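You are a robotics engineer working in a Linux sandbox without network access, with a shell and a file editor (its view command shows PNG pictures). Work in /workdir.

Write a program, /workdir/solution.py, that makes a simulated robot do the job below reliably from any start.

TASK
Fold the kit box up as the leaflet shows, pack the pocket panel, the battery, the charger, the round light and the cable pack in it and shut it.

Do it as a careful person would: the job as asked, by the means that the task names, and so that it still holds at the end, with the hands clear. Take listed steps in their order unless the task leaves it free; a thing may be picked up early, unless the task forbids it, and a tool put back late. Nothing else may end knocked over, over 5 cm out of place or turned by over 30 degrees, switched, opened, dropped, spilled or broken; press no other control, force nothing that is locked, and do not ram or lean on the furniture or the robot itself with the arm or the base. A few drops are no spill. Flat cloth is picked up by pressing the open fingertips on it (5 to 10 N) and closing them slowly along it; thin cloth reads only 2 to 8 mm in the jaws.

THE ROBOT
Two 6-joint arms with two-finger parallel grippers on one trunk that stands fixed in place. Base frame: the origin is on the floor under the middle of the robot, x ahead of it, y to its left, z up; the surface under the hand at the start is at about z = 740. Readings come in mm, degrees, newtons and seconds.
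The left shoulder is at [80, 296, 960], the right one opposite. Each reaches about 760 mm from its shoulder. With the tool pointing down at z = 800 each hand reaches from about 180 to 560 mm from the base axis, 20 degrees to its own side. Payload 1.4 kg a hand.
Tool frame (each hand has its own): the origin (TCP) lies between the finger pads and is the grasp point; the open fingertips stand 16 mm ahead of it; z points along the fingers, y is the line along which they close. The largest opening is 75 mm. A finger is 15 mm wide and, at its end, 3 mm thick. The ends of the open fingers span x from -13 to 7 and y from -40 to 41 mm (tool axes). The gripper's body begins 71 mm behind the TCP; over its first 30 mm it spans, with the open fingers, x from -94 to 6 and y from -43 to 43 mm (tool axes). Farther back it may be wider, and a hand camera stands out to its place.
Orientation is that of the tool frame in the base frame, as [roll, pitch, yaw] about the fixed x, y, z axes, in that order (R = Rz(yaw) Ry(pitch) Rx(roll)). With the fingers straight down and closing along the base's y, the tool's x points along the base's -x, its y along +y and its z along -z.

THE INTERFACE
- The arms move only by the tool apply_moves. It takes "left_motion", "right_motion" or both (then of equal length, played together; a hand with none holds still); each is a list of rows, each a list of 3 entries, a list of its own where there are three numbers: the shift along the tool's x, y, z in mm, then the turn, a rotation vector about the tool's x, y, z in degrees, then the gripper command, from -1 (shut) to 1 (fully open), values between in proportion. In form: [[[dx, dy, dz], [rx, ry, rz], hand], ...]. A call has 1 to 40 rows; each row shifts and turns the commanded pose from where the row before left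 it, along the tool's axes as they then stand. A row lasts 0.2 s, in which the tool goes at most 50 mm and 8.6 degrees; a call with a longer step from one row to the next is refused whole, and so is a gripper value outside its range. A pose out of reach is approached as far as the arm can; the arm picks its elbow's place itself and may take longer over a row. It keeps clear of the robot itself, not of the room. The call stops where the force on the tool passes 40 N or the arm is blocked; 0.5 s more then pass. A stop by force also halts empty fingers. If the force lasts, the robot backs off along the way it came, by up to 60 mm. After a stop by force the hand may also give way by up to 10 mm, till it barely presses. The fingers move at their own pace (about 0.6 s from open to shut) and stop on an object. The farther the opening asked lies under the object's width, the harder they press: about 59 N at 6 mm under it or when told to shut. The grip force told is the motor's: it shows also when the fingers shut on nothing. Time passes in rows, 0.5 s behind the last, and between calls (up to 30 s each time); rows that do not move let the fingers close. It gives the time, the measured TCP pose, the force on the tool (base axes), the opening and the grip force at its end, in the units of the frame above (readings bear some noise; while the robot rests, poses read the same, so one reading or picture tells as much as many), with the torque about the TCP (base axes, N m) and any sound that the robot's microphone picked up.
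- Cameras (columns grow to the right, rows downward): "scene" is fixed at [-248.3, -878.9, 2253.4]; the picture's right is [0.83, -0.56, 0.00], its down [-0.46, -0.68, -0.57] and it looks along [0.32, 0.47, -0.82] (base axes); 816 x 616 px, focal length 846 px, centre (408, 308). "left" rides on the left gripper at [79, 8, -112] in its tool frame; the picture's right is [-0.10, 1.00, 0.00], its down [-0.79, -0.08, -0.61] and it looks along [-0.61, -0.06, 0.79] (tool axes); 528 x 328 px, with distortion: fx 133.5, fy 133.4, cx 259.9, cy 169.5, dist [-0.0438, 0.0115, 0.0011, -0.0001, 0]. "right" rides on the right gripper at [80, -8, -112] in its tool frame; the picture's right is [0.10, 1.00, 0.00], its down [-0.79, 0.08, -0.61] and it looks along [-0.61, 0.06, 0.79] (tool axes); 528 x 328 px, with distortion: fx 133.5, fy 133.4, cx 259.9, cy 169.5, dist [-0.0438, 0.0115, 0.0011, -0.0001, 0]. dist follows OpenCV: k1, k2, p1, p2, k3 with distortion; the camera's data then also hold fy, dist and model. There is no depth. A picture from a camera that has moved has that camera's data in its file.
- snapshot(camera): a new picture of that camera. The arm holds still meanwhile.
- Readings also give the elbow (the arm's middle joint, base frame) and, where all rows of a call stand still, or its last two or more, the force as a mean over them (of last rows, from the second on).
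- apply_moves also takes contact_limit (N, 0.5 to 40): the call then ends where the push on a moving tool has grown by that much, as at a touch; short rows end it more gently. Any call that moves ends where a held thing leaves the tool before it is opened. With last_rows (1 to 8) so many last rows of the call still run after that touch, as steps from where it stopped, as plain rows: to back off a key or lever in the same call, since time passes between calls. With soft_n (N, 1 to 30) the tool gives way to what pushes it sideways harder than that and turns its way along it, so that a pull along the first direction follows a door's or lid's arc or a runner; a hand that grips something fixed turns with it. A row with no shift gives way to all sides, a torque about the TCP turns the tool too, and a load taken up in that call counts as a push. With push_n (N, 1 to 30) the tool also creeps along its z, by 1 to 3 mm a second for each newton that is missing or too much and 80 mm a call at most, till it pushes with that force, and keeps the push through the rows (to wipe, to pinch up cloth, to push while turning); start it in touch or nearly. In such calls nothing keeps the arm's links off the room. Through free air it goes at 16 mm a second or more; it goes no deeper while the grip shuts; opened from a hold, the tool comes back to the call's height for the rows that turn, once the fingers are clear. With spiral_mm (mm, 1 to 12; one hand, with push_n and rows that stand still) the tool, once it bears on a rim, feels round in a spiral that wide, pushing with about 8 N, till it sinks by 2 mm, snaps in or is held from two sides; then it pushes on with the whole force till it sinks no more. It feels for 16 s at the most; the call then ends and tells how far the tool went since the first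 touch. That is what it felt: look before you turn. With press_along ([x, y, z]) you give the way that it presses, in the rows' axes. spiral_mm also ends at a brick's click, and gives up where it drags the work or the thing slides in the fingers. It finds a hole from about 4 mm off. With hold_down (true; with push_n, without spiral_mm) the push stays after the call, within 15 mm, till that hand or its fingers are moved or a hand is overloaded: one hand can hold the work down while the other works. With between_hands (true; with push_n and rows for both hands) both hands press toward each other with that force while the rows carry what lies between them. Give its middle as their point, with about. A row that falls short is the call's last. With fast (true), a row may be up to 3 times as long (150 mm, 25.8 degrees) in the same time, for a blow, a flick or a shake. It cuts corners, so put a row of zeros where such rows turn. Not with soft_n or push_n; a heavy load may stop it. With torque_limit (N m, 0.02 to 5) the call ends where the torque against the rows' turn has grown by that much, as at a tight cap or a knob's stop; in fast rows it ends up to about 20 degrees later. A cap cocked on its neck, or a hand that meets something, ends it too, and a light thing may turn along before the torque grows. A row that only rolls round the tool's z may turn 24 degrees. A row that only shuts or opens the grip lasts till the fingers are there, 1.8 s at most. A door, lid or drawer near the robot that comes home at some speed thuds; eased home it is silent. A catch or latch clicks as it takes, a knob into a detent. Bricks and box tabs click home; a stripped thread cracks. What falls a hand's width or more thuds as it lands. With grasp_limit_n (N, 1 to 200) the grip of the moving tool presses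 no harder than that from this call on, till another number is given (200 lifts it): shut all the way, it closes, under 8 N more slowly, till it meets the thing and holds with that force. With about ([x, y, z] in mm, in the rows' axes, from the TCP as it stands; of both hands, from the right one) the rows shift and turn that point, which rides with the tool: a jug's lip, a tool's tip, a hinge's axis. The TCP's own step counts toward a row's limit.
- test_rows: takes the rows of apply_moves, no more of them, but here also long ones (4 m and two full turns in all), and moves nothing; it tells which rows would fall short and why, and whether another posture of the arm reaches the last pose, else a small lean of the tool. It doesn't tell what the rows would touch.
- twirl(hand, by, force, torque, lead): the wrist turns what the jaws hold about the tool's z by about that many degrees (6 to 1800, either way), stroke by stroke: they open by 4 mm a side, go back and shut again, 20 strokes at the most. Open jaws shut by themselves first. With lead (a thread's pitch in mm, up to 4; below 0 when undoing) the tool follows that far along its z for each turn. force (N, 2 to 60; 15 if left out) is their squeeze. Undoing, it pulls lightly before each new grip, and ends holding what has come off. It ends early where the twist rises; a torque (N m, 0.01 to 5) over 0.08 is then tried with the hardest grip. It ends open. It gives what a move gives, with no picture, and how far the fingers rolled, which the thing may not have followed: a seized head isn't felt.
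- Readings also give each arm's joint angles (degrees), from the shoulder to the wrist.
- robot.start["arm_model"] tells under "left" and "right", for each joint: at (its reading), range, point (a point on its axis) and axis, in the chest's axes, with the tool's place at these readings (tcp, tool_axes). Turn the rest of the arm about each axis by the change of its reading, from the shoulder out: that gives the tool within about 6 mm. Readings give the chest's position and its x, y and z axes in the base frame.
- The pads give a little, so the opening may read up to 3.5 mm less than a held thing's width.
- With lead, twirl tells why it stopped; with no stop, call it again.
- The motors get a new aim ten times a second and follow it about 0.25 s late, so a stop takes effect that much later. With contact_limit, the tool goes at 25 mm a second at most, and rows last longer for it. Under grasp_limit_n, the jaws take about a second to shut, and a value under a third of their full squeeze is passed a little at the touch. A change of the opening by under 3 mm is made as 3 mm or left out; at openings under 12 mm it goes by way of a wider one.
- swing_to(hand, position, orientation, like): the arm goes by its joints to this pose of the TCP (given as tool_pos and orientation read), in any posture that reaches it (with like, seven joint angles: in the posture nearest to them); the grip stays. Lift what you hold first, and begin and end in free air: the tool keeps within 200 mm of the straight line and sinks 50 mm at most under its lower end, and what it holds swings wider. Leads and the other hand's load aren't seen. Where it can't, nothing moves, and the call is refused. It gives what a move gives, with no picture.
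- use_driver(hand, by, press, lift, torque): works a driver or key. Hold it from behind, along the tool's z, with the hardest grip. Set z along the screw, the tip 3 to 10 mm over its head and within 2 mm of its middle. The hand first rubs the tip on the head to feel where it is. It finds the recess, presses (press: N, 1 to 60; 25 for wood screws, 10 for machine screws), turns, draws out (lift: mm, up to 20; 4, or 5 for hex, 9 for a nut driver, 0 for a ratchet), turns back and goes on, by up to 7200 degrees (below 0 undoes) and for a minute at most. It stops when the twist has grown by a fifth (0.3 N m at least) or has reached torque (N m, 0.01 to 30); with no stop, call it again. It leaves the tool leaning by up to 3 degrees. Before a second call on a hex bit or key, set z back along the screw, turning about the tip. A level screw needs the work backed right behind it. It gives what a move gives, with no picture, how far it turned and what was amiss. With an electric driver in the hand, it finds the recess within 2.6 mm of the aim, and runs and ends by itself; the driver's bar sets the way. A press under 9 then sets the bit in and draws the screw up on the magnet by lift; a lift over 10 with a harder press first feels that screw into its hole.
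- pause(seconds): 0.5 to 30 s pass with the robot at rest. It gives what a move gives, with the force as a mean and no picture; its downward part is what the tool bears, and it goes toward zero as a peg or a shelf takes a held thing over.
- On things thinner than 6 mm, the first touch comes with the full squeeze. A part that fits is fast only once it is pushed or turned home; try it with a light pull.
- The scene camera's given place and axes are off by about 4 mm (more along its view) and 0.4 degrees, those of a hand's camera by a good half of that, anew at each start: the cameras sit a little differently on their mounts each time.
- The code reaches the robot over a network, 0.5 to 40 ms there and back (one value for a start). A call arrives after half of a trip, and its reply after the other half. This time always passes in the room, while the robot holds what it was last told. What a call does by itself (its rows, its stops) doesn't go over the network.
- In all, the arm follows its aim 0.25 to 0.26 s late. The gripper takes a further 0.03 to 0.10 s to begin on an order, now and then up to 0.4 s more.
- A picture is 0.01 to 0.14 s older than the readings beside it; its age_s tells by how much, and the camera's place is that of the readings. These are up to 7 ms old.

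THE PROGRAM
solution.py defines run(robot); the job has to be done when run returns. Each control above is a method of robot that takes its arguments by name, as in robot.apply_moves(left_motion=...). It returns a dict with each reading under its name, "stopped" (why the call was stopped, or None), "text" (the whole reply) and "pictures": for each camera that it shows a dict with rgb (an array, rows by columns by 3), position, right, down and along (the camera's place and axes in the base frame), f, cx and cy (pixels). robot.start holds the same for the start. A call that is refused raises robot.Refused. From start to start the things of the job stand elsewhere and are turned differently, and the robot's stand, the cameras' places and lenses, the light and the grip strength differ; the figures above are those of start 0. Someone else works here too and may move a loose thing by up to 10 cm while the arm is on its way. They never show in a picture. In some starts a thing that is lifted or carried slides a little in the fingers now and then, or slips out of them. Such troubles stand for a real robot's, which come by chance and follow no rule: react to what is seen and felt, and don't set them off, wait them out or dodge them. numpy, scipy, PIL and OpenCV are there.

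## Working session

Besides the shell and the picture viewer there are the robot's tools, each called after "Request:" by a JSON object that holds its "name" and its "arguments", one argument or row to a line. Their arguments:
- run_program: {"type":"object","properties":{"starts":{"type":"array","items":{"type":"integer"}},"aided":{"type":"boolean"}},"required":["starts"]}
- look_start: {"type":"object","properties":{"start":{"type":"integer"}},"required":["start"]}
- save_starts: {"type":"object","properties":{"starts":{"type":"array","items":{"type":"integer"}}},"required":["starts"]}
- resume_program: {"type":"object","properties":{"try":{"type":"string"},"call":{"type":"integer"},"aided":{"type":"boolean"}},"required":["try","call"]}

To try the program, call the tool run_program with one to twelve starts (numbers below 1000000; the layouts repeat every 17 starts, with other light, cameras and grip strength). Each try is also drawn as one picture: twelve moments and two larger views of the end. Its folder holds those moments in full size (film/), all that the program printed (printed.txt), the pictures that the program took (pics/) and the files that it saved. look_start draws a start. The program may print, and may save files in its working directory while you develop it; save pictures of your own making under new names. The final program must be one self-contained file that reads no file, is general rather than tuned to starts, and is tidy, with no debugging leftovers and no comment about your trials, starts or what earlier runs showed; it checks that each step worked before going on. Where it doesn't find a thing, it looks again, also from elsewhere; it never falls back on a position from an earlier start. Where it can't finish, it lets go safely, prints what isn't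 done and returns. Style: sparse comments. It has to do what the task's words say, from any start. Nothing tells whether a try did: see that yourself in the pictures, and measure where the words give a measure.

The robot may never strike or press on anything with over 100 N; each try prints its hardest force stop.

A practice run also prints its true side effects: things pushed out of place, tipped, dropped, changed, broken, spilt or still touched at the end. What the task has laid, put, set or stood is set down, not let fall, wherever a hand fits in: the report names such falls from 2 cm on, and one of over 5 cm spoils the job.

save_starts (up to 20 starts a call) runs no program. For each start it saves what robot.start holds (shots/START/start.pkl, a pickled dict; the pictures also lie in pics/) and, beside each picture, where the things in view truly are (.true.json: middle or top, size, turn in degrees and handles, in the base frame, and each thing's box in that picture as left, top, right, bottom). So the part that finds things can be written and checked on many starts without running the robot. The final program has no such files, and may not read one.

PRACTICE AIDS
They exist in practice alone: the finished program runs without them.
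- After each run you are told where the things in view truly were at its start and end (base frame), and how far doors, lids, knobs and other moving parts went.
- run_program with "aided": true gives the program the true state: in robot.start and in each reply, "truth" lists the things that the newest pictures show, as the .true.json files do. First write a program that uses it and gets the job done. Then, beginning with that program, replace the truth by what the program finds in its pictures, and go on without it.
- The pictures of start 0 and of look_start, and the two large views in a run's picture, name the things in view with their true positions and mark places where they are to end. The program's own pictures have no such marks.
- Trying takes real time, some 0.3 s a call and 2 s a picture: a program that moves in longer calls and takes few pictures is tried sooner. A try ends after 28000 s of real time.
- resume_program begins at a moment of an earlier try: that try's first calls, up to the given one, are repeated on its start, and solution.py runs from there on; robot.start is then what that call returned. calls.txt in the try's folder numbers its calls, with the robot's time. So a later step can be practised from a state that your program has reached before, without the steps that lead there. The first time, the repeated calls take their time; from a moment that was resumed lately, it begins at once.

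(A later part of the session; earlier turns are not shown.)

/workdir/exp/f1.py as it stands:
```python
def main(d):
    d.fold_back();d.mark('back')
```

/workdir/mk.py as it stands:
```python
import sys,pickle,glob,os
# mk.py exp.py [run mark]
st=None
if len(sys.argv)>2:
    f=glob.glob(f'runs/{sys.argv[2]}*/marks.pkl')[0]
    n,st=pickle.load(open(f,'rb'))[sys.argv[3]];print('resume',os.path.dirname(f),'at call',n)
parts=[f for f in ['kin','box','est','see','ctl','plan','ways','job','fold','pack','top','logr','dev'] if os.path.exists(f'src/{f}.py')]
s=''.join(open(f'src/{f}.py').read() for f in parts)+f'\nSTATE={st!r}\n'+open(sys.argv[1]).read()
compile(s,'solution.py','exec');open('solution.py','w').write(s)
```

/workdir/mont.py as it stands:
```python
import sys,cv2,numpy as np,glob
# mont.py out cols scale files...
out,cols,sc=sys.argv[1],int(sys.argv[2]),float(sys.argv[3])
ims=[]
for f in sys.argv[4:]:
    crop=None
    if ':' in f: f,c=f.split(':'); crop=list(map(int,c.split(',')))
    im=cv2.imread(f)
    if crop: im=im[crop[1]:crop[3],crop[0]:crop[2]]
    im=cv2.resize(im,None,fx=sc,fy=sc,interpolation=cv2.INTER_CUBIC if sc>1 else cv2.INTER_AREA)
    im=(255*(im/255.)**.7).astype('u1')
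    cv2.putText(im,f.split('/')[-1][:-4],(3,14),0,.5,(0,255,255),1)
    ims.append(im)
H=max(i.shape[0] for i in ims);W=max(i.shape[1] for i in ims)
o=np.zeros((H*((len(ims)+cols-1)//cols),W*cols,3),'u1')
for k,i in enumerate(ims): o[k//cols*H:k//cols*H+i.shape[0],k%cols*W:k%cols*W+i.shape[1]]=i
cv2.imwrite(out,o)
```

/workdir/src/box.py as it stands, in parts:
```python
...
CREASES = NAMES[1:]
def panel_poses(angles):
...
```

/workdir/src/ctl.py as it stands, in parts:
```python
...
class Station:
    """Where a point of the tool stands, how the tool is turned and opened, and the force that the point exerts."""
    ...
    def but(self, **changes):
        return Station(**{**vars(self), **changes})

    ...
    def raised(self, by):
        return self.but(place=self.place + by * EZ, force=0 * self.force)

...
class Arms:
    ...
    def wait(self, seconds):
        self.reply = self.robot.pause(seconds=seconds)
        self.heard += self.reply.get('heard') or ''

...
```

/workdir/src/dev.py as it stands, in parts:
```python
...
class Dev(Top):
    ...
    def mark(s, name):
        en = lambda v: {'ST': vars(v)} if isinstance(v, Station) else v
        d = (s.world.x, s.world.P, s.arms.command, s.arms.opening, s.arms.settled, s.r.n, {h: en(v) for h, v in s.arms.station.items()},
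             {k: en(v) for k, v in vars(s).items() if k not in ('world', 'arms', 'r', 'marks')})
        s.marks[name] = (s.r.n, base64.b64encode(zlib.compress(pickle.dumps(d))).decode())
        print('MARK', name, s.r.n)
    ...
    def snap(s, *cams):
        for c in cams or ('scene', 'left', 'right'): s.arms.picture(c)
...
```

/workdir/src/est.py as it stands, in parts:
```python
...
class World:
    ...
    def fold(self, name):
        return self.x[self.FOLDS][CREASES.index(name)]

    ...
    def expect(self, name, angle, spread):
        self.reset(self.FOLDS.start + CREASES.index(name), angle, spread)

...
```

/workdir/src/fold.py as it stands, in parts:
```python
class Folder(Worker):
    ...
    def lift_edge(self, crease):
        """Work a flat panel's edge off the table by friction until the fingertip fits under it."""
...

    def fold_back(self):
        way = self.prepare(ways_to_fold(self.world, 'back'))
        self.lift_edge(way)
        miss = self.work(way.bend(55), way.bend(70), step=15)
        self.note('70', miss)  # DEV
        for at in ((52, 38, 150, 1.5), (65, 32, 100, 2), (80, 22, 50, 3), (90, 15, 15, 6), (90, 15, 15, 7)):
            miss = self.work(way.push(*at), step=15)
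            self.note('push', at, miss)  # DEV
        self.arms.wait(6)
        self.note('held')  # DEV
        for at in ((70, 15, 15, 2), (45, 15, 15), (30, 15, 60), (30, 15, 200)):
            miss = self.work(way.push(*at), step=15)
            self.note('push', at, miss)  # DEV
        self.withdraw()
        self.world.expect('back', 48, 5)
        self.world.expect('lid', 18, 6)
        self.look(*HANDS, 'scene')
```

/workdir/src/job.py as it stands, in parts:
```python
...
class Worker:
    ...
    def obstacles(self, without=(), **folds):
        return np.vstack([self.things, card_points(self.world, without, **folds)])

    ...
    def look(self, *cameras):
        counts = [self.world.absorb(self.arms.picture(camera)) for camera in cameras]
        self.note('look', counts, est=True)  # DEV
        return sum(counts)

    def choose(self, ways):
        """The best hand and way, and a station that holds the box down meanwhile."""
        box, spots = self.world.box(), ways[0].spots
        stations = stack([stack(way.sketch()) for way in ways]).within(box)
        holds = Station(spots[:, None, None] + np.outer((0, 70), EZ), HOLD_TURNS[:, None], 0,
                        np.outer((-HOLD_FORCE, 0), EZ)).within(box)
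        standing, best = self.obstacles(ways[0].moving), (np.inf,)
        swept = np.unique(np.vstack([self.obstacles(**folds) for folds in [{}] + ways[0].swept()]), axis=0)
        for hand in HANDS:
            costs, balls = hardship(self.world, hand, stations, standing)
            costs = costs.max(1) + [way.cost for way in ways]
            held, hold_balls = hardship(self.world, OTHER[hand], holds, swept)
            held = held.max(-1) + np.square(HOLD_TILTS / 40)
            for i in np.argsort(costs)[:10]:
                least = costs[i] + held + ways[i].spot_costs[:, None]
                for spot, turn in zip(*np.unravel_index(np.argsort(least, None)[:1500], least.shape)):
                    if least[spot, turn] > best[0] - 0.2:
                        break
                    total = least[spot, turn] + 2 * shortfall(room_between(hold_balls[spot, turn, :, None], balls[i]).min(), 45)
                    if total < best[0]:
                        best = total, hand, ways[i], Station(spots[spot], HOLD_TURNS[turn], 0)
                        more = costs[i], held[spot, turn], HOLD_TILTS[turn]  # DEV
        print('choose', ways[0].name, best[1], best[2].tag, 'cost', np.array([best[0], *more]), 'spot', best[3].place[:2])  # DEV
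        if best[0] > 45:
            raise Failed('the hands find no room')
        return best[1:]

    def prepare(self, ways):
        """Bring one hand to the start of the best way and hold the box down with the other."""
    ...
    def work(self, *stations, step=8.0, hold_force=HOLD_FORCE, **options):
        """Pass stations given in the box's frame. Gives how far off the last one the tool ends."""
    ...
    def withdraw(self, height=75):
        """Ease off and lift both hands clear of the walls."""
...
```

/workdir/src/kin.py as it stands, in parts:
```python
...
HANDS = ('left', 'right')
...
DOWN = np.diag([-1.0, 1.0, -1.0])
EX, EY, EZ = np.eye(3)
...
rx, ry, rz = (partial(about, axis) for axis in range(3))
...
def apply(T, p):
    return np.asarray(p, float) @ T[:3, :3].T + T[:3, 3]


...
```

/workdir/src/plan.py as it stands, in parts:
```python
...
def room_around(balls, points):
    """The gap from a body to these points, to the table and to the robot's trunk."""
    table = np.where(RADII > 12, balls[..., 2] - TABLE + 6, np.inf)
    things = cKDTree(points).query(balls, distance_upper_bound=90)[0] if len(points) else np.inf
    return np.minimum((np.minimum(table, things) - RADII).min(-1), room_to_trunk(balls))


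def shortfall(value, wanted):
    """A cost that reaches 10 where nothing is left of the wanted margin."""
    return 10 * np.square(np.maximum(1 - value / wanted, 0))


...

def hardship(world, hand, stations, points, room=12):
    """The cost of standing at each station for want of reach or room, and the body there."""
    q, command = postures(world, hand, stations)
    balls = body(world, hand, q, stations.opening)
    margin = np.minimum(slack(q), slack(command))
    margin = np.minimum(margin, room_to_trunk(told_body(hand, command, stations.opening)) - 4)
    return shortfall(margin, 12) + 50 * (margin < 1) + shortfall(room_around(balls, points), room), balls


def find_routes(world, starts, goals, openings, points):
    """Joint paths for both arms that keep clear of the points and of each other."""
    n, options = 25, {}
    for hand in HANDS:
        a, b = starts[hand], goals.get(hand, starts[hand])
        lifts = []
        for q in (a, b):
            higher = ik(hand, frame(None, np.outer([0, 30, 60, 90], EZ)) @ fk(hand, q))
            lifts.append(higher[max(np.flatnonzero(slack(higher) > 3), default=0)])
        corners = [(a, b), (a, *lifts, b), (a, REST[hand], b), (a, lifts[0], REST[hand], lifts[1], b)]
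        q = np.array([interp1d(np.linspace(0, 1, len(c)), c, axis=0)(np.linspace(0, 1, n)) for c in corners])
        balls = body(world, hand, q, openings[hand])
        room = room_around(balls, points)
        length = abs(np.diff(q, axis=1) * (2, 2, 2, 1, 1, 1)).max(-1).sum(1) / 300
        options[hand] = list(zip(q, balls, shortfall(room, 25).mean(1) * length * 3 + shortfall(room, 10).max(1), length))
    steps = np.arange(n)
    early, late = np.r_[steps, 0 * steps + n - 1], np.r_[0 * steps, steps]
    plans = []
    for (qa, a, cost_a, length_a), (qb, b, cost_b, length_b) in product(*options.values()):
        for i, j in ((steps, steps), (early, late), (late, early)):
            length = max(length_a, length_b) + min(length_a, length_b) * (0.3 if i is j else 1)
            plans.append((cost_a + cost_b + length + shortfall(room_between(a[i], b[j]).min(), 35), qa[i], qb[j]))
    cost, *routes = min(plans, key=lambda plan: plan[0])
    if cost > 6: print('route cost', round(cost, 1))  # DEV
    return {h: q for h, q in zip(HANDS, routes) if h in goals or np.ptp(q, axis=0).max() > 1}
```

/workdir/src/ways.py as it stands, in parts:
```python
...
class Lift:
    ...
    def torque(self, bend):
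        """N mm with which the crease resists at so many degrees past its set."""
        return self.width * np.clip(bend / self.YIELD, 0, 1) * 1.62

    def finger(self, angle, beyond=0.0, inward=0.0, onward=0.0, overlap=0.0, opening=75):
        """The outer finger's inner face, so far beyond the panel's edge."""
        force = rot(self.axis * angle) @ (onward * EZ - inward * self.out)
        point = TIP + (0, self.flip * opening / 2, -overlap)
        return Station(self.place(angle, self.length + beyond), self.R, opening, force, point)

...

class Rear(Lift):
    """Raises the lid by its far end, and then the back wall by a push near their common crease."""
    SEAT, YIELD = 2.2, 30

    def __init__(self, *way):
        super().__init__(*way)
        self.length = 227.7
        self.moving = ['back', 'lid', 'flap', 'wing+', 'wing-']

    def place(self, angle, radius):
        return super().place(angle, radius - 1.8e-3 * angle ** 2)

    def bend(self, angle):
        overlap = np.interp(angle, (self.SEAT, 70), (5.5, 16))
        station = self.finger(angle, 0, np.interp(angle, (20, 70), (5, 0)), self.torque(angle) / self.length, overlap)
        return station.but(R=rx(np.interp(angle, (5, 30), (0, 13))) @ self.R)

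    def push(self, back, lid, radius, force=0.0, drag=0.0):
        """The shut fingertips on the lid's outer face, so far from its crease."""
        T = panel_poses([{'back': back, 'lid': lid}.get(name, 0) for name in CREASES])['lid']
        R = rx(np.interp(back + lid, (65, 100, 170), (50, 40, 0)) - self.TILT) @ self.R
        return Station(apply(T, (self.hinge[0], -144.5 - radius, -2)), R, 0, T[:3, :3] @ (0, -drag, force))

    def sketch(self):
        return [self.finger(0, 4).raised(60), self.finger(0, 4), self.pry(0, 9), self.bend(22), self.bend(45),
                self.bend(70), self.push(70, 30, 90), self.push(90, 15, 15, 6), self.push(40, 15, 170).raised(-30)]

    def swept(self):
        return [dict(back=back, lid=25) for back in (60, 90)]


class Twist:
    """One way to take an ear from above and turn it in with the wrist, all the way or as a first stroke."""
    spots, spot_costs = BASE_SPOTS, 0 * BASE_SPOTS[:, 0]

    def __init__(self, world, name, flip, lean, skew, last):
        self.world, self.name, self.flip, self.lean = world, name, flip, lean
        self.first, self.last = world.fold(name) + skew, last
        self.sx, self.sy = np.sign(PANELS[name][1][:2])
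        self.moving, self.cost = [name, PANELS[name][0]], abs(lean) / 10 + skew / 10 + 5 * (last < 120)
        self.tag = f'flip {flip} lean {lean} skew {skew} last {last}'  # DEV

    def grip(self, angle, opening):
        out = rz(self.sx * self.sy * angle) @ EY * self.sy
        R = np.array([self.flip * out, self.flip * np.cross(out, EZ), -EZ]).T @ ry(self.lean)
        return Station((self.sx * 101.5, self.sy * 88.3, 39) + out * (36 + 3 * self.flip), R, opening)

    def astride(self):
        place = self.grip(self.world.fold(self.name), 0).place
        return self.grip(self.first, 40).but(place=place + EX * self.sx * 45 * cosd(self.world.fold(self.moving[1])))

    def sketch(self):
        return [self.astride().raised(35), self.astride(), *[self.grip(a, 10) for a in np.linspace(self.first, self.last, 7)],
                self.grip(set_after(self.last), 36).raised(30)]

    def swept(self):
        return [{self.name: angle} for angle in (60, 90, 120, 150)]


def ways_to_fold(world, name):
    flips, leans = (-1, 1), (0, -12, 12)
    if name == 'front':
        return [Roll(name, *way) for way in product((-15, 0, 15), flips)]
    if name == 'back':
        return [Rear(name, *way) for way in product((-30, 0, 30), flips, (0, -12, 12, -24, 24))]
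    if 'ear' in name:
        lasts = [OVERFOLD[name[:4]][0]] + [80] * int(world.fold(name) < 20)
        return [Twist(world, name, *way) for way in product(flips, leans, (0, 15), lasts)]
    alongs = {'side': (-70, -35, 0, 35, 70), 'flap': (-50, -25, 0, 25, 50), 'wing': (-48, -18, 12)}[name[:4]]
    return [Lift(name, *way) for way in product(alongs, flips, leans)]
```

```bash
cd /workdir && python3 - <<'E'
s=open('src/ways.py').read()
s=s.replace("[dict(back=back, lid=25) for back in (60, 90)]","[dict(back=60, lid=35), dict(back=90, lid=14)]")
open('src/ways.py','w').write(s)
s=open('src/plan.py').read()
s=s.replace('''    return shortfall(margin, 12) + 50 * (margin < 1) + shortfall(room_around(balls, points), room), balls''',
'''    room = room_around(balls, points)
    return shortfall(margin, 12) + shortfall(room, 12) + 50 * (margin < 1) + 20 * (room < 3), balls''').replace("points, room=12)","points)")
open('src/plan.py','w').write(s)
E
python3 mk.py exp/f1.py 041 flap
```

```text
resume runs/041_start3 at call 204
```

Request:
{"name": "resume_program", "arguments": {
  "try": "runs/041_start3",
  "call": 204,
  "aided": true
}}

```text
start 3: the program ran to its end; ended at 440 s after 18 calls; force stops 1, the hardest at 45 N; side effects: kb box is still touched; kb box flap is still touched; picture: runs/043_start3/film.png
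truly, at the start (base frame, mm): kit box middle [418.0, 99.0, 741.0], turned 176.0 degrees; pocket panel middle [614.0, -240.0, 748.0], turned 37.0 degrees; kit box inside top [418.0, 97.0, 743.0], turned 176.0 degrees; battery middle [360.0, -354.0, 749.0], turned -117.0 degrees; charger middle [642.0, 182.0, 749.0], turned -112.0 degrees; round light middle [500.0, 467.0, 749.0], turned 55.0 degrees; cable pack middle [312.0, 369.0, 749.0], turned -174.0 degrees; kit box right front ear middle [298.0, 225.0, 741.0], turned to -0.0 degrees (shut 90.0, open 0.0); kit box front wall middle [426.0, 217.0, 741.0], turned to -0.0 degrees (shut 90.0, open 0.0); kit box wall top middle [428.0, 246.0, 741.0], turned to -0.0 degrees (shut 90.0, open 0.0); kit box inner wall middle [430.0, 276.0, 741.0], turned to -0.0 degrees (shut 90.0, open 0.0); kit box right side middle [290.0, 107.0, 741.0], turned to 0.0 degrees (shut 90.0, open 0.0); kit box lid flap middle [395.0, -240.0, 741.0], turned to 0.0 degrees (shut 90.0, open 0.0); kit box left front ear middle [554.0, 207.0, 741.0], turned to -0.0 degrees (shut 90.0, open 0.0); kit box right back ear middle [282.0, -10.0, 741.0], turned to 0.0 degrees (shut 90.0, open 0.0); kit box left side middle [546.0, 90.0, 741.0], turned to 0.0 degrees (shut 90.0, open 0.0)
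truly, at the end (base frame, mm): kit box middle [368.0, 98.0, 741.0], turned -178.0 degrees; pocket panel middle [614.0, -240.0, 748.0], turned 37.0 degrees; kit box inside top [368.0, 96.0, 743.0], turned -178.0 degrees; battery middle [360.0, -354.0, 749.0], turned -117.0 degrees; charger middle [642.0, 182.0, 749.0], turned -112.0 degrees; round light middle [500.0, 467.0, 749.0], turned 55.0 degrees; cable pack middle [312.0, 369.0, 749.0], turned -174.0 degrees; kit box lid flap middle [370.0, 32.0, 891.0], turned to 103.8 degrees (shut 90.0, open 0.0); kit box inner wall middle [365.0, 182.0, 769.0], turned to 91.3 degrees (shut 90.0, open 0.0); kit box front wall middle [364.0, 190.0, 768.0], turned to 89.5 degrees (shut 90.0, open 0.0); kit box wall top middle [365.0, 186.0, 795.0], turned to 88.0 degrees (shut 90.0, open 0.0); kit box right side middle [266.0, 94.0, 768.0], turned to 90.2 degrees (shut 90.0, open 0.0); kit box lid middle [372.0, -17.0, 823.0], turned to 110.2 degrees (shut 90.0, open 0.0); kit box right lid wing middle [281.0, 0.0, 819.0], turned to 109.4 degrees (shut 90.0, open 0.0); kit box right back ear middle [295.0, 21.0, 768.0], turned to 118.9 degrees (shut 90.0, open 0.0); kit box left side middle [469.0, 101.0, 768.0], turned to 89.2 degrees (shut 90.0, open 0.0)
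truly, parts that move: kit box right front ear turns from 90 (shut) to 0 (open) degrees: -0 at the start, -0 to 89.6 on the way, 89.6 at the end; kit box front wall turns from 90 (shut) to 0 (open) degrees: -0 at the start, -0 to 89.5 on the way, 89.5 at the end; kit box wall top turns from 90 (shut) to 0 (open) degrees: -0 at the start, -0 to 88 on the way, 88 at the end; kit box inner wall turns from 90 (shut) to 0 (open) degrees: -0 at the start, -0 to 91.3 on the way, 91.3 at the end; kit box right side turns from 90 (shut) to 0 (open) degrees: 0 at the start, 0 to 90.3 on the way, 90.2 at the end; kit box lid flap turns from 90 (shut) to 0 (open) degrees: 0 at the start, 0 to 107 on the way, 103.8 at the end; kit box left front ear turns from 90 (shut) to 0 (open) degrees: -0 at the start, -0 to -0 on the way, -0 at the end; kit box right back ear turns from 90 (shut) to 0 (open) degrees: 0 at the start, 0 to 156.2 on the way, 118.9 at the end
```

```bash
cd /workdir && cat runs/043*/out.txt | cut -c1-250
```

```text
choose back right [-30.  -91.5] flip -1 lean 0 cost [ 0.2  0.   0.2 15. ] spot [-30.  30.]
401s look [292, 232] #207 b369,99,2 FW=90 iw=91 lbe=90 llw=102 ls=89 lf=103 rbe=95 rfe=90 rlw=102 rs=90 wt=88 | est [367.7  99.6   2.7] front=90~0 top=90~1 inner=90~1 flap=101~1 side+=89~0 fear+=90~1 bear+=88~1 wing+=101~0 side-=89~0 fear-=90~1 bear-
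403s hold [ 0.8  2.3 -0.6] #208 b369,99,2  F [ 1.9  0.5 -0.5] w75
405s down [1.3 1.2 0. ] #209 b369,99,2  F [ 0.3 -0.8  5.4] w74
407s pry1 [ 1.3 -0.2 -2.5] #210 b369,99,2 l=5 F [-0.3 -8.4 -0.8] w75
413s pry2 [ 0.9  2.4 -2.8] #211 b369,99,2 l=25 F [-0.3 -6.3  2.4] w75
417s rel #212 b369,99,2 l=4 F [0.  0.6 0.7] w75
424s 45 [ 0.7  4.4 -2.1] #213 b369,99,2 l=35 F [-1.1 -1.4 -1.3] w75
426s 70 [ 0.8  1.8 -0.7] #214 b369,99,2 l=48 F [-2.1 -2.4 -0.4] w75
427s push (52, 38, 150, 1.5) [1.4 3.9 3.6] #215 b369,99,2 l=71 lf=107 F [3.7 0.2 0.7] w0
428s push (65, 32, 100, 2) [ 1.3 13.4 18.6] #216 b369,99,2 l=107 lf=105 rbe=119 F [ 0.4 -1.   8.3] w0
430s push (80, 22, 50, 3) [ 1.5 38.8 48.7] #217 b369,99,2 l=121 rbe=148 rlw=109 F [-0.9  8.2 15. ] w0
431s push (90, 15, 15, 6) [-0.7 54.3 70.7] #218 b369,99,2 l=127 rbe=156 F [-0.9 10.2 22.7] w0
431s push (90, 15, 15, 7) [-0.7 55.4 70.4] #219 b369,99,2 rlw=110 F [-0.8  9.  20.1] w0
438s held #220 b369,99,2 rbe=151 rlw=115 F [-0.9  8.3 18.5] w0
439s push (70, 15, 15, 2) [-1.2 50.3 88.2] #221 b369,99,2 l=118 rbe=133 F [ 1.6 16.5 29. ] w0
!! 222 stopped in row 3 (right hand): the force on the tool passed its limit at 45 N (the readings are from after the stop); the commanded pose is now the measured one []
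FAILED a hand was held up ['fold_back', 'work']
real 47 cpu 5
```

```bash
cd /workdir && python3 - <<'E'
s=open('src/ways.py').read()
a=s.index('class Rear');b=s.index('class Twist')
s=s[:a]+'''class Rear(Lift):
    """Raises the back wall and the lid together, by the lid's far end."""
    SEAT, YIELD = 2.2, 30

    def __init__(self, *way):
        super().__init__(*way)
        self.length = 227.7
        self.moving = ['back', 'lid', 'flap', 'wing+', 'wing-']

    def place(self, angle, radius):
        return super().place(angle, radius - 1.8e-3 * angle ** 2)

    def pry(self, angle, inward):
        return super().pry(angle, inward * np.interp(angle, (2, 12), (1, 0.5)))

    def bend(self, angle):
        overlap, tilt = np.interp(angle, (self.SEAT, 50), (5.5, 20)), np.interp(angle, (5, 30, 60, 100), (0, 13, 0, -30))
        station = self.finger(angle, 0, np.interp(angle, (20, 50), (3.5, 0)), self.torque(angle) / self.length, overlap)
        return station.but(R=rx(tilt) @ self.R)

    def sketch(self):
        return [self.finger(0, 4).raised(60), self.finger(0, 4), self.pry(0, 9), *map(self.bend, (22, 45, 70, 100))]

    def swept(self):
        return [dict(back=62, lid=52)]


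class Shut:
    """One way to push the lid over with the shut fingertips, near its crease."""
    name, moving, RADIUS = 'lid', ['back', 'lid', 'flap', 'wing+', 'wing-'], 40
    spots = np.array([(x, 89, 56.5) for x in (-60, -30, 0, 30, 60)])

    def __init__(self, world, along, flip, lean):
        self.back, self.lid, self.along, self.cost = world.fold('back'), world.fold('lid'), along, abs(lean) / 10
        self.R = ry(lean) @ rz(90 + 90 * flip) @ DOWN
        self.spot_costs = np.square((self.spots[:, 0] - along) / 40)
        self.tag = f'{along} flip {flip} lean {lean}'  # DEV

    def push(self, back, lid, force=0.0, gap=0.0, drag=0.0):
        T = panel_poses([{'back': back, 'lid': lid}.get(name, 0) for name in CREASES])['lid']
        R = rx(np.interp(back + lid, (45, 100, 170), (75, 40, 10))) @ self.R
        return Station(apply(T, (self.along, -144.5 - self.RADIUS, -2 - gap)), R, 0, T[:3, :3] @ (0, -drag, force))

    def sketch(self):
        return [self.push(self.back, self.lid, gap=20), self.push(70, self.lid, 5), self.push(90, 40, 8), self.push(90, 90, 14)]

    def swept(self):
        return []


'''+s[b:]
s=s.replace("""    if 'ear' in name:
        lasts""","""    if name == 'lid':
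        return [Shut(world, *way) for way in product((-30, 0, 30), flips, (0, -15, 15, -30, 30))]
    if 'ear' in name:
        lasts""")
open('src/ways.py','w').write(s)
s=open('src/fold.py').read()
s=s[:s.index("\n    def fold_back")]+'''
    def fold_back(self):
        way = self.prepare(ways_to_fold(self.world, 'back'))
        self.lift_edge(way)
        miss = self.work(*map(way.bend, (60, 75, 90, 100)), step=15)
        self.note('100', miss)  # DEV
        self.arms.wait(6)
        self.work(*[way.bend(angle).but(force=0 * EZ) for angle in (85, 70, 55)], way.finger(50, 15), way.finger(45, 40), step=15)
        self.withdraw()
        self.world.expect('back', 30, 6)
        self.world.expect('lid', 24, 6)
        self.look(*HANDS, 'scene')
'''
open('src/fold.py','w').write(s)
E
python3 mk.py exp/f1.py 041 flap
```

```text
resume runs/041_start3 at call 204
```

Request:
{"name": "resume_program", "arguments": {
  "try": "runs/041_start3",
  "call": 204,
  "aided": true
}}

```text
start 3: the program ran to its end; ended at 396 s after 0 calls; force stops 0; side effects: none; picture: runs/044_start3/film.png
truly, at the start (base frame, mm): kit box middle [418.0, 99.0, 741.0], turned 176.0 degrees; pocket panel middle [614.0, -240.0, 748.0], turned 37.0 degrees; kit box inside top [418.0, 97.0, 743.0], turned 176.0 degrees; battery middle [360.0, -354.0, 749.0], turned -117.0 degrees; charger middle [642.0, 182.0, 749.0], turned -112.0 degrees; round light middle [500.0, 467.0, 749.0], turned 55.0 degrees; cable pack middle [312.0, 369.0, 749.0], turned -174.0 degrees; kit box right front ear middle [298.0, 225.0, 741.0], turned to -0.0 degrees (shut 90.0, open 0.0); kit box front wall middle [426.0, 217.0, 741.0], turned to -0.0 degrees (shut 90.0,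 open 0.0); kit box wall top middle [428.0, 246.0, 741.0], turned to -0.0 degrees (shut 90.0, open 0.0); kit box inner wall middle [430.0, 276.0, 741.0], turned to -0.0 degrees (shut 90.0, open 0.0); kit box right side middle [290.0, 107.0, 741.0], turned to 0.0 degrees (shut 90.0, open 0.0); kit box lid flap middle [395.0, -240.0, 741.0], turned to 0.0 degrees (shut 90.0, open 0.0); kit box left front ear middle [554.0, 207.0, 741.0], turned to -0.0 degrees (shut 90.0, open 0.0); kit box right back ear middle [282.0, -10.0, 741.0], turned to 0.0 degrees (shut 90.0, open 0.0); kit box left side middle [546.0, 90.0, 741.0], turned to 0.0 degrees (shut 90.0, open 0.0)
truly, at the end (base frame, mm): kit box middle [369.0, 99.0, 742.0], turned -178.0 degrees; pocket panel middle [614.0, -240.0, 748.0], turned 37.0 degrees; kit box inside top [369.0, 97.0, 743.0], turned -178.0 degrees; battery middle [360.0, -354.0, 749.0], turned -117.0 degrees; charger middle [642.0, 182.0, 749.0], turned -112.0 degrees; round light middle [500.0, 467.0, 749.0], turned 55.0 degrees; cable pack middle [312.0, 369.0, 749.0], turned -174.0 degrees; kit box lid flap middle [382.0, -213.0, 763.0], turned to 103.2 degrees (shut 90.0, open 0.0); kit box lid middle [378.0, -132.0, 741.0], turned to 0.0 degrees (shut 90.0, open 0.0); kit box back wall middle [374.0, -19.0, 742.0], turned to -0.0 degrees (shut 90.0, open 0.0); kit box right lid wing middle [286.0, -139.0, 762.0], turned to 102.5 degrees (shut 90.0, open 0.0); kit box left lid wing middle [471.0, -132.0, 762.0], turned to 101.8 degrees (shut 90.0, open 0.0); kit box right back ear middle [300.0, 10.0, 768.0], turned to 94.6 degrees (shut 90.0, open 0.0); kit box left back ear middle [445.0, 14.0, 768.0], turned to 89.6 degrees (shut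 90.0, open 0.0); kit box right side middle [268.0, 95.0, 768.0], turned to 90.3 degrees (shut 90.0, open 0.0); kit box left side middle [471.0, 103.0, 768.0], turned to 89.3 degrees (shut 90.0, open 0.0)
truly, parts that move: kit box right front ear turns from 90 (shut) to 0 (open) degrees: -0 at the start, -0 to -0 on the way, -0 at the end; kit box front wall turns from 90 (shut) to 0 (open) degrees: -0 at the start, -0 to -0 on the way, -0 at the end; kit box wall top turns from 90 (shut) to 0 (open) degrees: -0 at the start, -0 to -0 on the way, -0 at the end; kit box inner wall turns from 90 (shut) to 0 (open) degrees: -0 at the start, -0 to -0 on the way, -0 at the end; kit box right side turns from 90 (shut) to 0 (open) degrees: 0 at the start, 0 to 90.3 on the way, 90.3 at the end; kit box lid flap turns from 90 (shut) to 0 (open) degrees: 0 at the start, 0 to 103.2 on the way, 103.2 at the end; kit box left front ear turns from 90 (shut) to 0 (open) degrees: -0 at the start, -0 to -0 on the way, -0 at the end; kit box right back ear turns from 90 (shut) to 0 (open) degrees: 0 at the start, 0 to 94.6 on the way, 94.6 at the end
```

```bash
cd /workdir && cat runs/044*/out.txt | cut -c1-300; ls runs/044*/pics; python3 mont.py tmp/m.png 3 1 $(ls runs/044*/pics/*.png | tail -3)
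```

```text
choose back left [-30.  -91.5] flip 1 lean 24 cost [176.5  93.8   4.1  42. ] spot [-30.  60.]
FAILED the hands find no room ['fold_back', 'prepare', 'choose']
real 4 cpu 6
252_right.json
252_right.png
```

View /workdir/tmp/m.png

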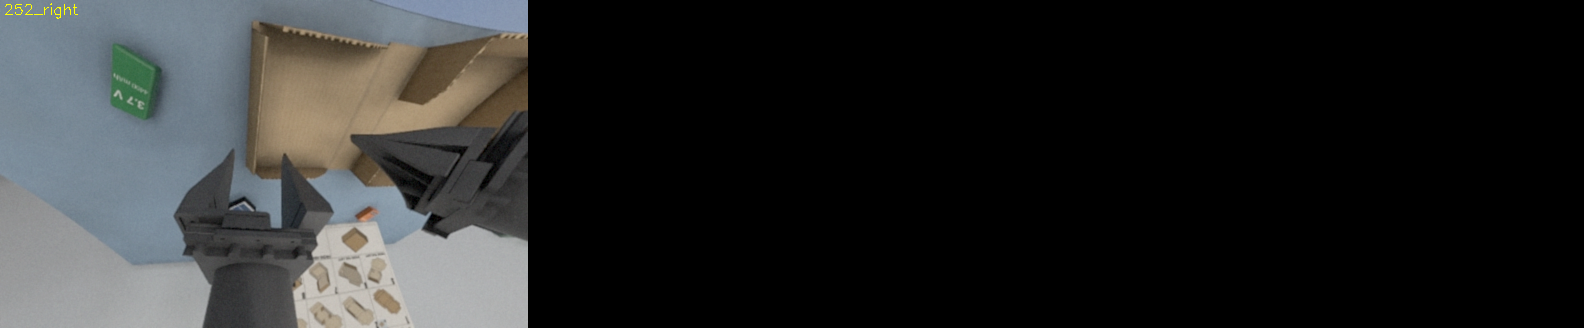

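```bash
cd /workdir && sed -i 's/np.interp(angle, (5, 30, 60, 100), (0, 13, 0, -30))/np.interp(angle, (5, 30, 100), (0, 13, 25))/' src/ways.py && python3 mk.py exp/f1.py 041 flap
```

```text
resume runs/041_start3 at call 204
```

Request:
{"name": "resume_program", "arguments": {
  "try": "runs/041_start3",
  "call": 204,
  "aided": true
}}

```text
start 3: the program ran to its end; ended at 444 s after 16 calls; force stops 0; side effects: none; picture: runs/045_start3/film.png
truly, at the start (base frame, mm): kit box middle [418.0, 99.0, 741.0], turned 176.0 degrees; pocket panel middle [614.0, -240.0, 748.0], turned 37.0 degrees; kit box inside top [418.0, 97.0, 743.0], turned 176.0 degrees; battery middle [360.0, -354.0, 749.0], turned -117.0 degrees; charger middle [642.0, 182.0, 749.0], turned -112.0 degrees; round light middle [500.0, 467.0, 749.0], turned 55.0 degrees; cable pack middle [312.0, 369.0, 749.0], turned -174.0 degrees; kit box right front ear middle [298.0, 225.0, 741.0], turned to -0.0 degrees (shut 90.0, open 0.0); kit box front wall middle [426.0, 217.0, 741.0], turned to -0.0 degrees (shut 90.0, open 0.0); kit box wall top middle [428.0, 246.0, 741.0], turned to -0.0 degrees (shut 90.0, open 0.0); kit box inner wall middle [430.0, 276.0, 741.0], turned to -0.0 degrees (shut 90.0, open 0.0); kit box right side middle [290.0, 107.0, 741.0], turned to 0.0 degrees (shut 90.0, open 0.0); kit box lid flap middle [395.0, -240.0, 741.0], turned to 0.0 degrees (shut 90.0, open 0.0); kit box left front ear middle [554.0, 207.0, 741.0], turned to -0.0 degrees (shut 90.0, open 0.0); kit box right back ear middle [282.0, -10.0, 741.0], turned to 0.0 degrees (shut 90.0, open 0.0); kit box left side middle [546.0, 90.0, 741.0], turned to 0.0 degrees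 (shut 90.0, open 0.0)
truly, at the end (base frame, mm): kit box middle [368.0, 100.0, 741.0], turned -178.0 degrees; pocket panel middle [614.0, -240.0, 748.0], turned 37.0 degrees; kit box inside top [369.0, 98.0, 743.0], turned -178.0 degrees; battery middle [360.0, -354.0, 749.0], turned -117.0 degrees; charger middle [642.0, 182.0, 749.0], turned -112.0 degrees; round light middle [500.0, 467.0, 749.0], turned 55.0 degrees; cable pack middle [312.0, 369.0, 749.0], turned -174.0 degrees; kit box lid flap middle [377.0, -119.0, 914.0], turned to 103.2 degrees (shut 90.0, open 0.0); kit box wall top middle [365.0, 188.0, 795.0], turned to 88.0 degrees (shut 90.0, open 0.0); kit box inner wall middle [365.0, 184.0, 769.0], turned to 91.3 degrees (shut 90.0, open 0.0); kit box front wall middle [365.0, 191.0, 768.0], turned to 89.5 degrees (shut 90.0, open 0.0); kit box right side middle [267.0, 96.0, 768.0], turned to 90.3 degrees (shut 90.0, open 0.0); kit box left side middle [470.0, 103.0, 768.0], turned to 89.3 degrees (shut 90.0, open 0.0); kit box lid middle [376.0, -90.0, 835.0], turned to 28.9 degrees (shut 90.0, open 0.0); kit box right lid wing middle [283.0, -79.0, 850.0], turned to 102.3 degrees (shut 90.0, open 0.0); kit box right back ear middle [300.0, 11.0, 768.0], turned to 94.6 degrees (shut 90.0, open 0.0)
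truly, parts that move: kit box right front ear turns from 90 (shut) to 0 (open) degrees: -0 at the start, -0 to 89.6 on the way, 89.6 at the end; kit box front wall turns from 90 (shut) to 0 (open) degrees: -0 at the start, -0 to 89.5 on the way, 89.5 at the end; kit box wall top turns from 90 (shut) to 0 (open) degrees: -0 at the start, -0 to 88 on the way, 88 at the end; kit box inner wall turns from 90 (shut) to 0 (open) degrees: -0 at the start, -0 to 91.3 on the way, 91.3 at the end; kit box right side turns from 90 (shut) to 0 (open) degrees: 0 at the start, 0 to 90.3 on the way, 90.3 at the end; kit box lid flap turns from 90 (shut) to 0 (open) degrees: 0 at the start, 0 to 103.2 on the way, 103.2 at the end; kit box left front ear turns from 90 (shut) to 0 (open) degrees: -0 at the start, -0 to -0 on the way, -0 at the end; kit box right back ear turns from 90 (shut) to 0 (open) degrees: 0 at the start, 0 to 94.6 on the way, 94.6 at the end
```

```bash
cd /workdir && cat runs/045*/out.txt | cut -c1-300; python3 mont.py tmp/m.png 3 1 $(ls runs/045*/pics/*.png | tail -3)
```

```text
choose back right [-30.  -91.5] flip -1 lean 0 cost [ 2.3  0.   0.3 15. ] spot [ 0. 30.]
404s look [200, 230] #207 b369,99,2 FW=90 iw=91 lbe=90 llw=102 ls=89 lf=103 rbe=95 rfe=90 rlw=102 rs=90 wt=88 | est [368.   99.7   2.7] front=90~0 top=90~1 inner=90~1 flap=101~1 side+=89~0 fear+=90~1 bear+=88~1 wing+=101~0 side-=89~0 fear-=90~1 bear-=92~4 wing-=102~0
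406s hold [ 1.1  1.8 -0.5] #208 b369,99,2  F [ 0.2  0.4 -1.6] w75
408s down [ 1.4  0.6 -0. ] #209 b369,99,2  F [-1.3  0.2  3.4] w74
410s pry1 [ 0.7  0.6 -2.4] #210 b369,99,2 l=5 F [-0.4 -6.5 -0.7] w75
416s pry2 [ 0.7  2.  -1.8] #211 b369,99,2 l=19 F [-0.7 -3.7 -0.4] w75
420s rel #212 b369,99,2 l=3 F [-1.6  1.2  0.5] w75
427s 45 [ 0.3  0.4 -2.8] #213 b369,99,2 l=37 F [-0.5 -1.5 -1.1] w75
430s 100 [ 0.4  1.3 -1.9] #214 b369,99,2 l=59 F [-2.4 -3.  -0.7] w75
443s look [171, 358, 221] #220 b368,100,2 l=29 | est [368.3 100.6   2.5] front=89~0 top=90~1 inner=90~1 back=26~1 lid=28~1 flap=101~1 side+=89~0 fear+=90~1 bear+=88~1 wing+=101~0 side-=89~0 fear-=90~1 bear-=93~4 wing-=102~0
MARK back 220
real 43 cpu 9
```

View /workdir/tmp/m.png

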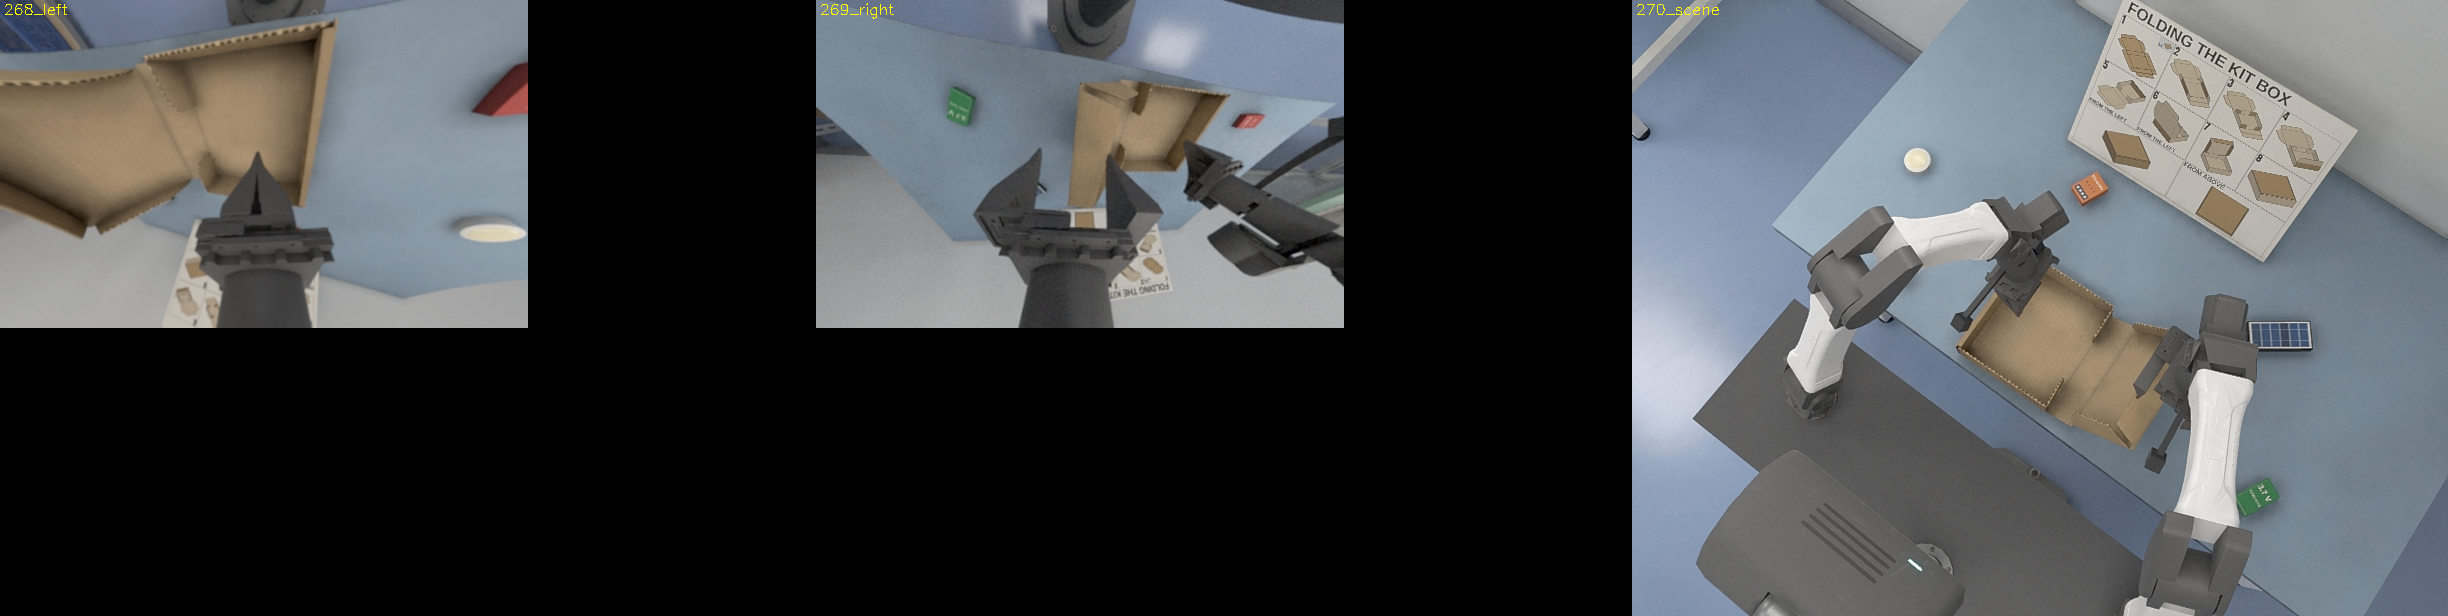

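```bash
cd /workdir && python3 - <<'E'
s=open('src/job.py').read()
s=s.replace("self.obstacles(**folds) for folds","self.obstacles(getattr(ways[0], 'held', ()), **folds) for folds")
open('src/job.py','w').write(s)
s=open('src/ways.py').read()
s=s.replace('''    def swept(self):
        return []
''','''    def swept(self):
        return [dict(back=90, lid=lid) for lid in (20, 40, 60, 80)]
''').replace("    spots = np.array([(x, 89","    held = ['front', 'top', 'inner', 'fear+', 'fear-']\n    spots = np.array([(x, 89")
open('src/ways.py','w').write(s)
E
cat > exp/f5.py <<'E'
def main(d):
    way=d.prepare(ways_to_fold(d.world,'lid'))
    d.mark('ready')
    b,l=way.back,way.lid
    for at in [(b,l,0),(45,l,2),(60,l,3),(75,l+3,5),(90,l+5,7),(90,45,8),(90,60,9),(90,75,9),(90,85,10),(90,90,14),(90,90,20)]:
        m=d.work(way.push(*at),hold_force=18);d.note('push',at,m)
    d.snap()
    d.arms.wait(12);d.note('waited')
    for at in [(90,90,8),(90,90,0),(90,90,0,15),(90,90,0,40)]:
        m=d.work(way.push(*at),hold_force=18);d.note('push',at,m)
    d.snap();d.note('end')
E
python3 mk.py exp/f5.py 045 back
```

```text
resume runs/045_start3 at call 220
```

Request:
{"name": "resume_program", "arguments": {
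  "try": "runs/045_start3",
  "call": 220,
  "aided": true
}}

```text
start 3: the program ran to its end; ended at 481 s after 26 calls; force stops 0; side effects: kb box front is still touched; kb box roll is still touched; picture: runs/046_start3/film.png
truly, at the start (base frame, mm): kit box middle [418.0, 99.0, 741.0], turned 176.0 degrees; pocket panel middle [614.0, -240.0, 748.0], turned 37.0 degrees; kit box inside top [418.0, 97.0, 743.0], turned 176.0 degrees; battery middle [360.0, -354.0, 749.0], turned -117.0 degrees; charger middle [642.0, 182.0, 749.0], turned -112.0 degrees; round light middle [500.0, 467.0, 749.0], turned 55.0 degrees; cable pack middle [312.0, 369.0, 749.0], turned -174.0 degrees; kit box right front ear middle [298.0, 225.0, 741.0], turned to -0.0 degrees (shut 90.0, open 0.0); kit box front wall middle [426.0, 217.0, 741.0], turned to -0.0 degrees (shut 90.0, open 0.0); kit box wall top middle [428.0, 246.0, 741.0], turned to -0.0 degrees (shut 90.0, open 0.0); kit box inner wall middle [430.0, 276.0, 741.0], turned to -0.0 degrees (shut 90.0, open 0.0); kit box right side middle [290.0, 107.0, 741.0], turned to 0.0 degrees (shut 90.0, open 0.0); kit box lid flap middle [395.0, -240.0, 741.0], turned to 0.0 degrees (shut 90.0, open 0.0); kit box left front ear middle [554.0, 207.0, 741.0], turned to -0.0 degrees (shut 90.0, open 0.0); kit box right back ear middle [282.0, -10.0, 741.0], turned to 0.0 degrees (shut 90.0, open 0.0); kit box left side middle [546.0, 90.0, 741.0], turned to 0.0 degrees (shut 90.0, open 0.0)
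truly, at the end (base frame, mm): kit box middle [368.0, 99.0, 742.0], turned -178.0 degrees; pocket panel middle [614.0, -240.0, 748.0], turned 37.0 degrees; kit box inside top [368.0, 98.0, 743.0], turned -178.0 degrees; battery middle [360.0, -354.0, 749.0], turned -117.0 degrees; charger middle [642.0, 182.0, 749.0], turned -112.0 degrees; round light middle [500.0, 467.0, 749.0], turned 55.0 degrees; cable pack middle [312.0, 369.0, 749.0], turned -174.0 degrees; kit box wall top middle [365.0, 188.0, 795.0], turned to 87.9 degrees (shut 90.0, open 0.0); kit box lid middle [369.0, 73.0, 844.0], turned to 62.1 degrees (shut 90.0, open 0.0); kit box front wall middle [365.0, 191.0, 768.0], turned to 89.5 degrees (shut 90.0, open 0.0); kit box inner wall middle [365.0, 184.0, 769.0], turned to 91.4 degrees (shut 90.0, open 0.0); kit box right lid wing middle [276.0, 83.0, 829.0], turned to 102.0 degrees (shut 90.0, open 0.0); kit box lid flap middle [366.0, 152.0, 872.0], turned to 102.9 degrees (shut 90.0, open 0.0); kit box back wall middle [372.0, 5.0, 768.0], turned to 83.0 degrees (shut 90.0, open 0.0); kit box right back ear middle [300.0, 8.0, 768.0], turned to 89.4 degrees (shut 90.0, open 0.0); kit box right side middle [267.0, 95.0, 768.0], turned to 90.2 degrees (shut 90.0, open 0.0)
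truly, parts that move: kit box right front ear turns from 90 (shut) to 0 (open) degrees: -0 at the start, -0 to 89.6 on the way, 89.6 at the end; kit box front wall turns from 90 (shut) to 0 (open) degrees: -0 at the start, -0 to 90.4 on the way, 89.5 at the end; kit box wall top turns from 90 (shut) to 0 (open) degrees: -0 at the start, -0 to 88 on the way, 87.9 at the end; kit box inner wall turns from 90 (shut) to 0 (open) degrees: -0 at the start, -0 to 91.4 on the way, 91.4 at the end; kit box right side turns from 90 (shut) to 0 (open) degrees: 0 at the start, 0 to 90.3 on the way, 90.2 at the end; kit box lid flap turns from 90 (shut) to 0 (open) degrees: 0 at the start, 0 to 103.9 on the way, 102.9 at the end; kit box left front ear turns from 90 (shut) to 0 (open) degrees: -0 at the start, -0 to -0 on the way, -0 at the end; kit box right back ear turns from 90 (shut) to 0 (open) degrees: 0 at the start, 0 to 94.6 on the way, 89.4 at the end
```

```bash
cd /workdir && cat runs/046*/out.txt | cut -c1-160; python3 mont.py tmp/m.png 3 0.8 $(ls runs/046*/pics/*.png | tail -6 | sed 's/scene.png/scene.png:150,130,678,458/')
```

```text
choose lid right -30 flip -1 lean 0 cost [ 1.8  0.   1.8 30. ] spot [-30.  89.]
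449s look [153, 0] #223 b368,100,2 BW=26 FW=90 iw=91 llw=102 ls=89 l=29 lf=103 rbe=95 rfe=90 rlw=102 rs=90 wt=88 | est [368.1 100.5   2.5] front=89~0 top=90~1 i
451s hold [-1.5 -0.9  1. ] #224 b368,100,2  F [0.6 0.3 0.2] w0
MARK ready 224
452s push (np.float64(25.60884931490669), np.float64(28.455233846844724), 0) [-0.2  0.7 -2.4] #225 b368,100,2  F [ 0.6 -0.2 -0.7] w0
454s push (45, np.float64(28.455233846844724), 2) [0.1 2.2 0.1] #226 b368,100,2 BW=43 l=34 F [ 1.1 -0.7 -2.6] w0
455s push (60, np.float64(28.455233846844724), 3) [-0.5  3.7 -0.4] #227 b368,100,2 TILT1 BW=55 l=41 F [ 0.7 -1.6 -1.1] w0
456s push (75, np.float64(31.455233846844724), 5) [0.5 6.3 2.7] #228 b368,100,2 BW=71 l=44 F [-0.3 -1.5 -1.9] w0
458s push (90, np.float64(33.45523384684472), 7) [2.6 9.2 1.9] #229 b368,99,2 BW=87 F [-2.9 -2.8  1. ] w0
459s push (90, 45, 8) [ 2.6 11.7  0.3] #230 b368,99,2 BW=90 l=51 F [-2.8 -3.1  1.7] w0
460s push (90, 60, 9) [ 3.7 11.  -1.5] #231 b368,99,2 l=65 F [-2.6 -3.1  2. ] w0
460s push (90, 75, 9) [ 5.1  9.1 -3.2] #232 b368,99,2 l=79 F [-4.  -2.1  3.3] w0
461s push (90, 85, 10) [ 4.8  5.7 -5.7] #233 b368,99,2 BW=88 l=92 rbe=90 F [-2.3 -0.7  3.4] w0
462s push (90, 90, 14) [ 5.1  5.8 -4.2] #234 b368,99,2 l=95 F [ 2.3  3.2 11.9] w0
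463s push (90, 90, 20) [ 4.7  6.3 -4. ] #235 b368,99,2  F [-1.1  0.8 17.5] w0
476s waited #239 b368,99,2  F [-1.8  1.2 17.2] w0
477s push (90, 90, 8) [ 5.1  5.3 -4. ] #240 b368,99,2  F [-1.1  0.   5. ] w0
478s push (90, 90, 0) [ 3.2  4.6 -0.2] #241 b368,99,2 l=91 F [4.1 3.6 1.1] w0
479s push (90, 90, 0, 15) [ 0.7  1.5 -2.9] #242 b368,99,2 BW=86 l=77 F [ 0.1 -0.  -1.2] w0
480s push (90, 90, 0, 40) [-1.8  0.  -2.8] #243 b368,99,2 BW=83 l=62 F [ 0.5  0.1 -1.3] w0
480s end #246 b368,99,2  F [ 0.5  0.1 -1.3] w0
real 33 cpu 4
```

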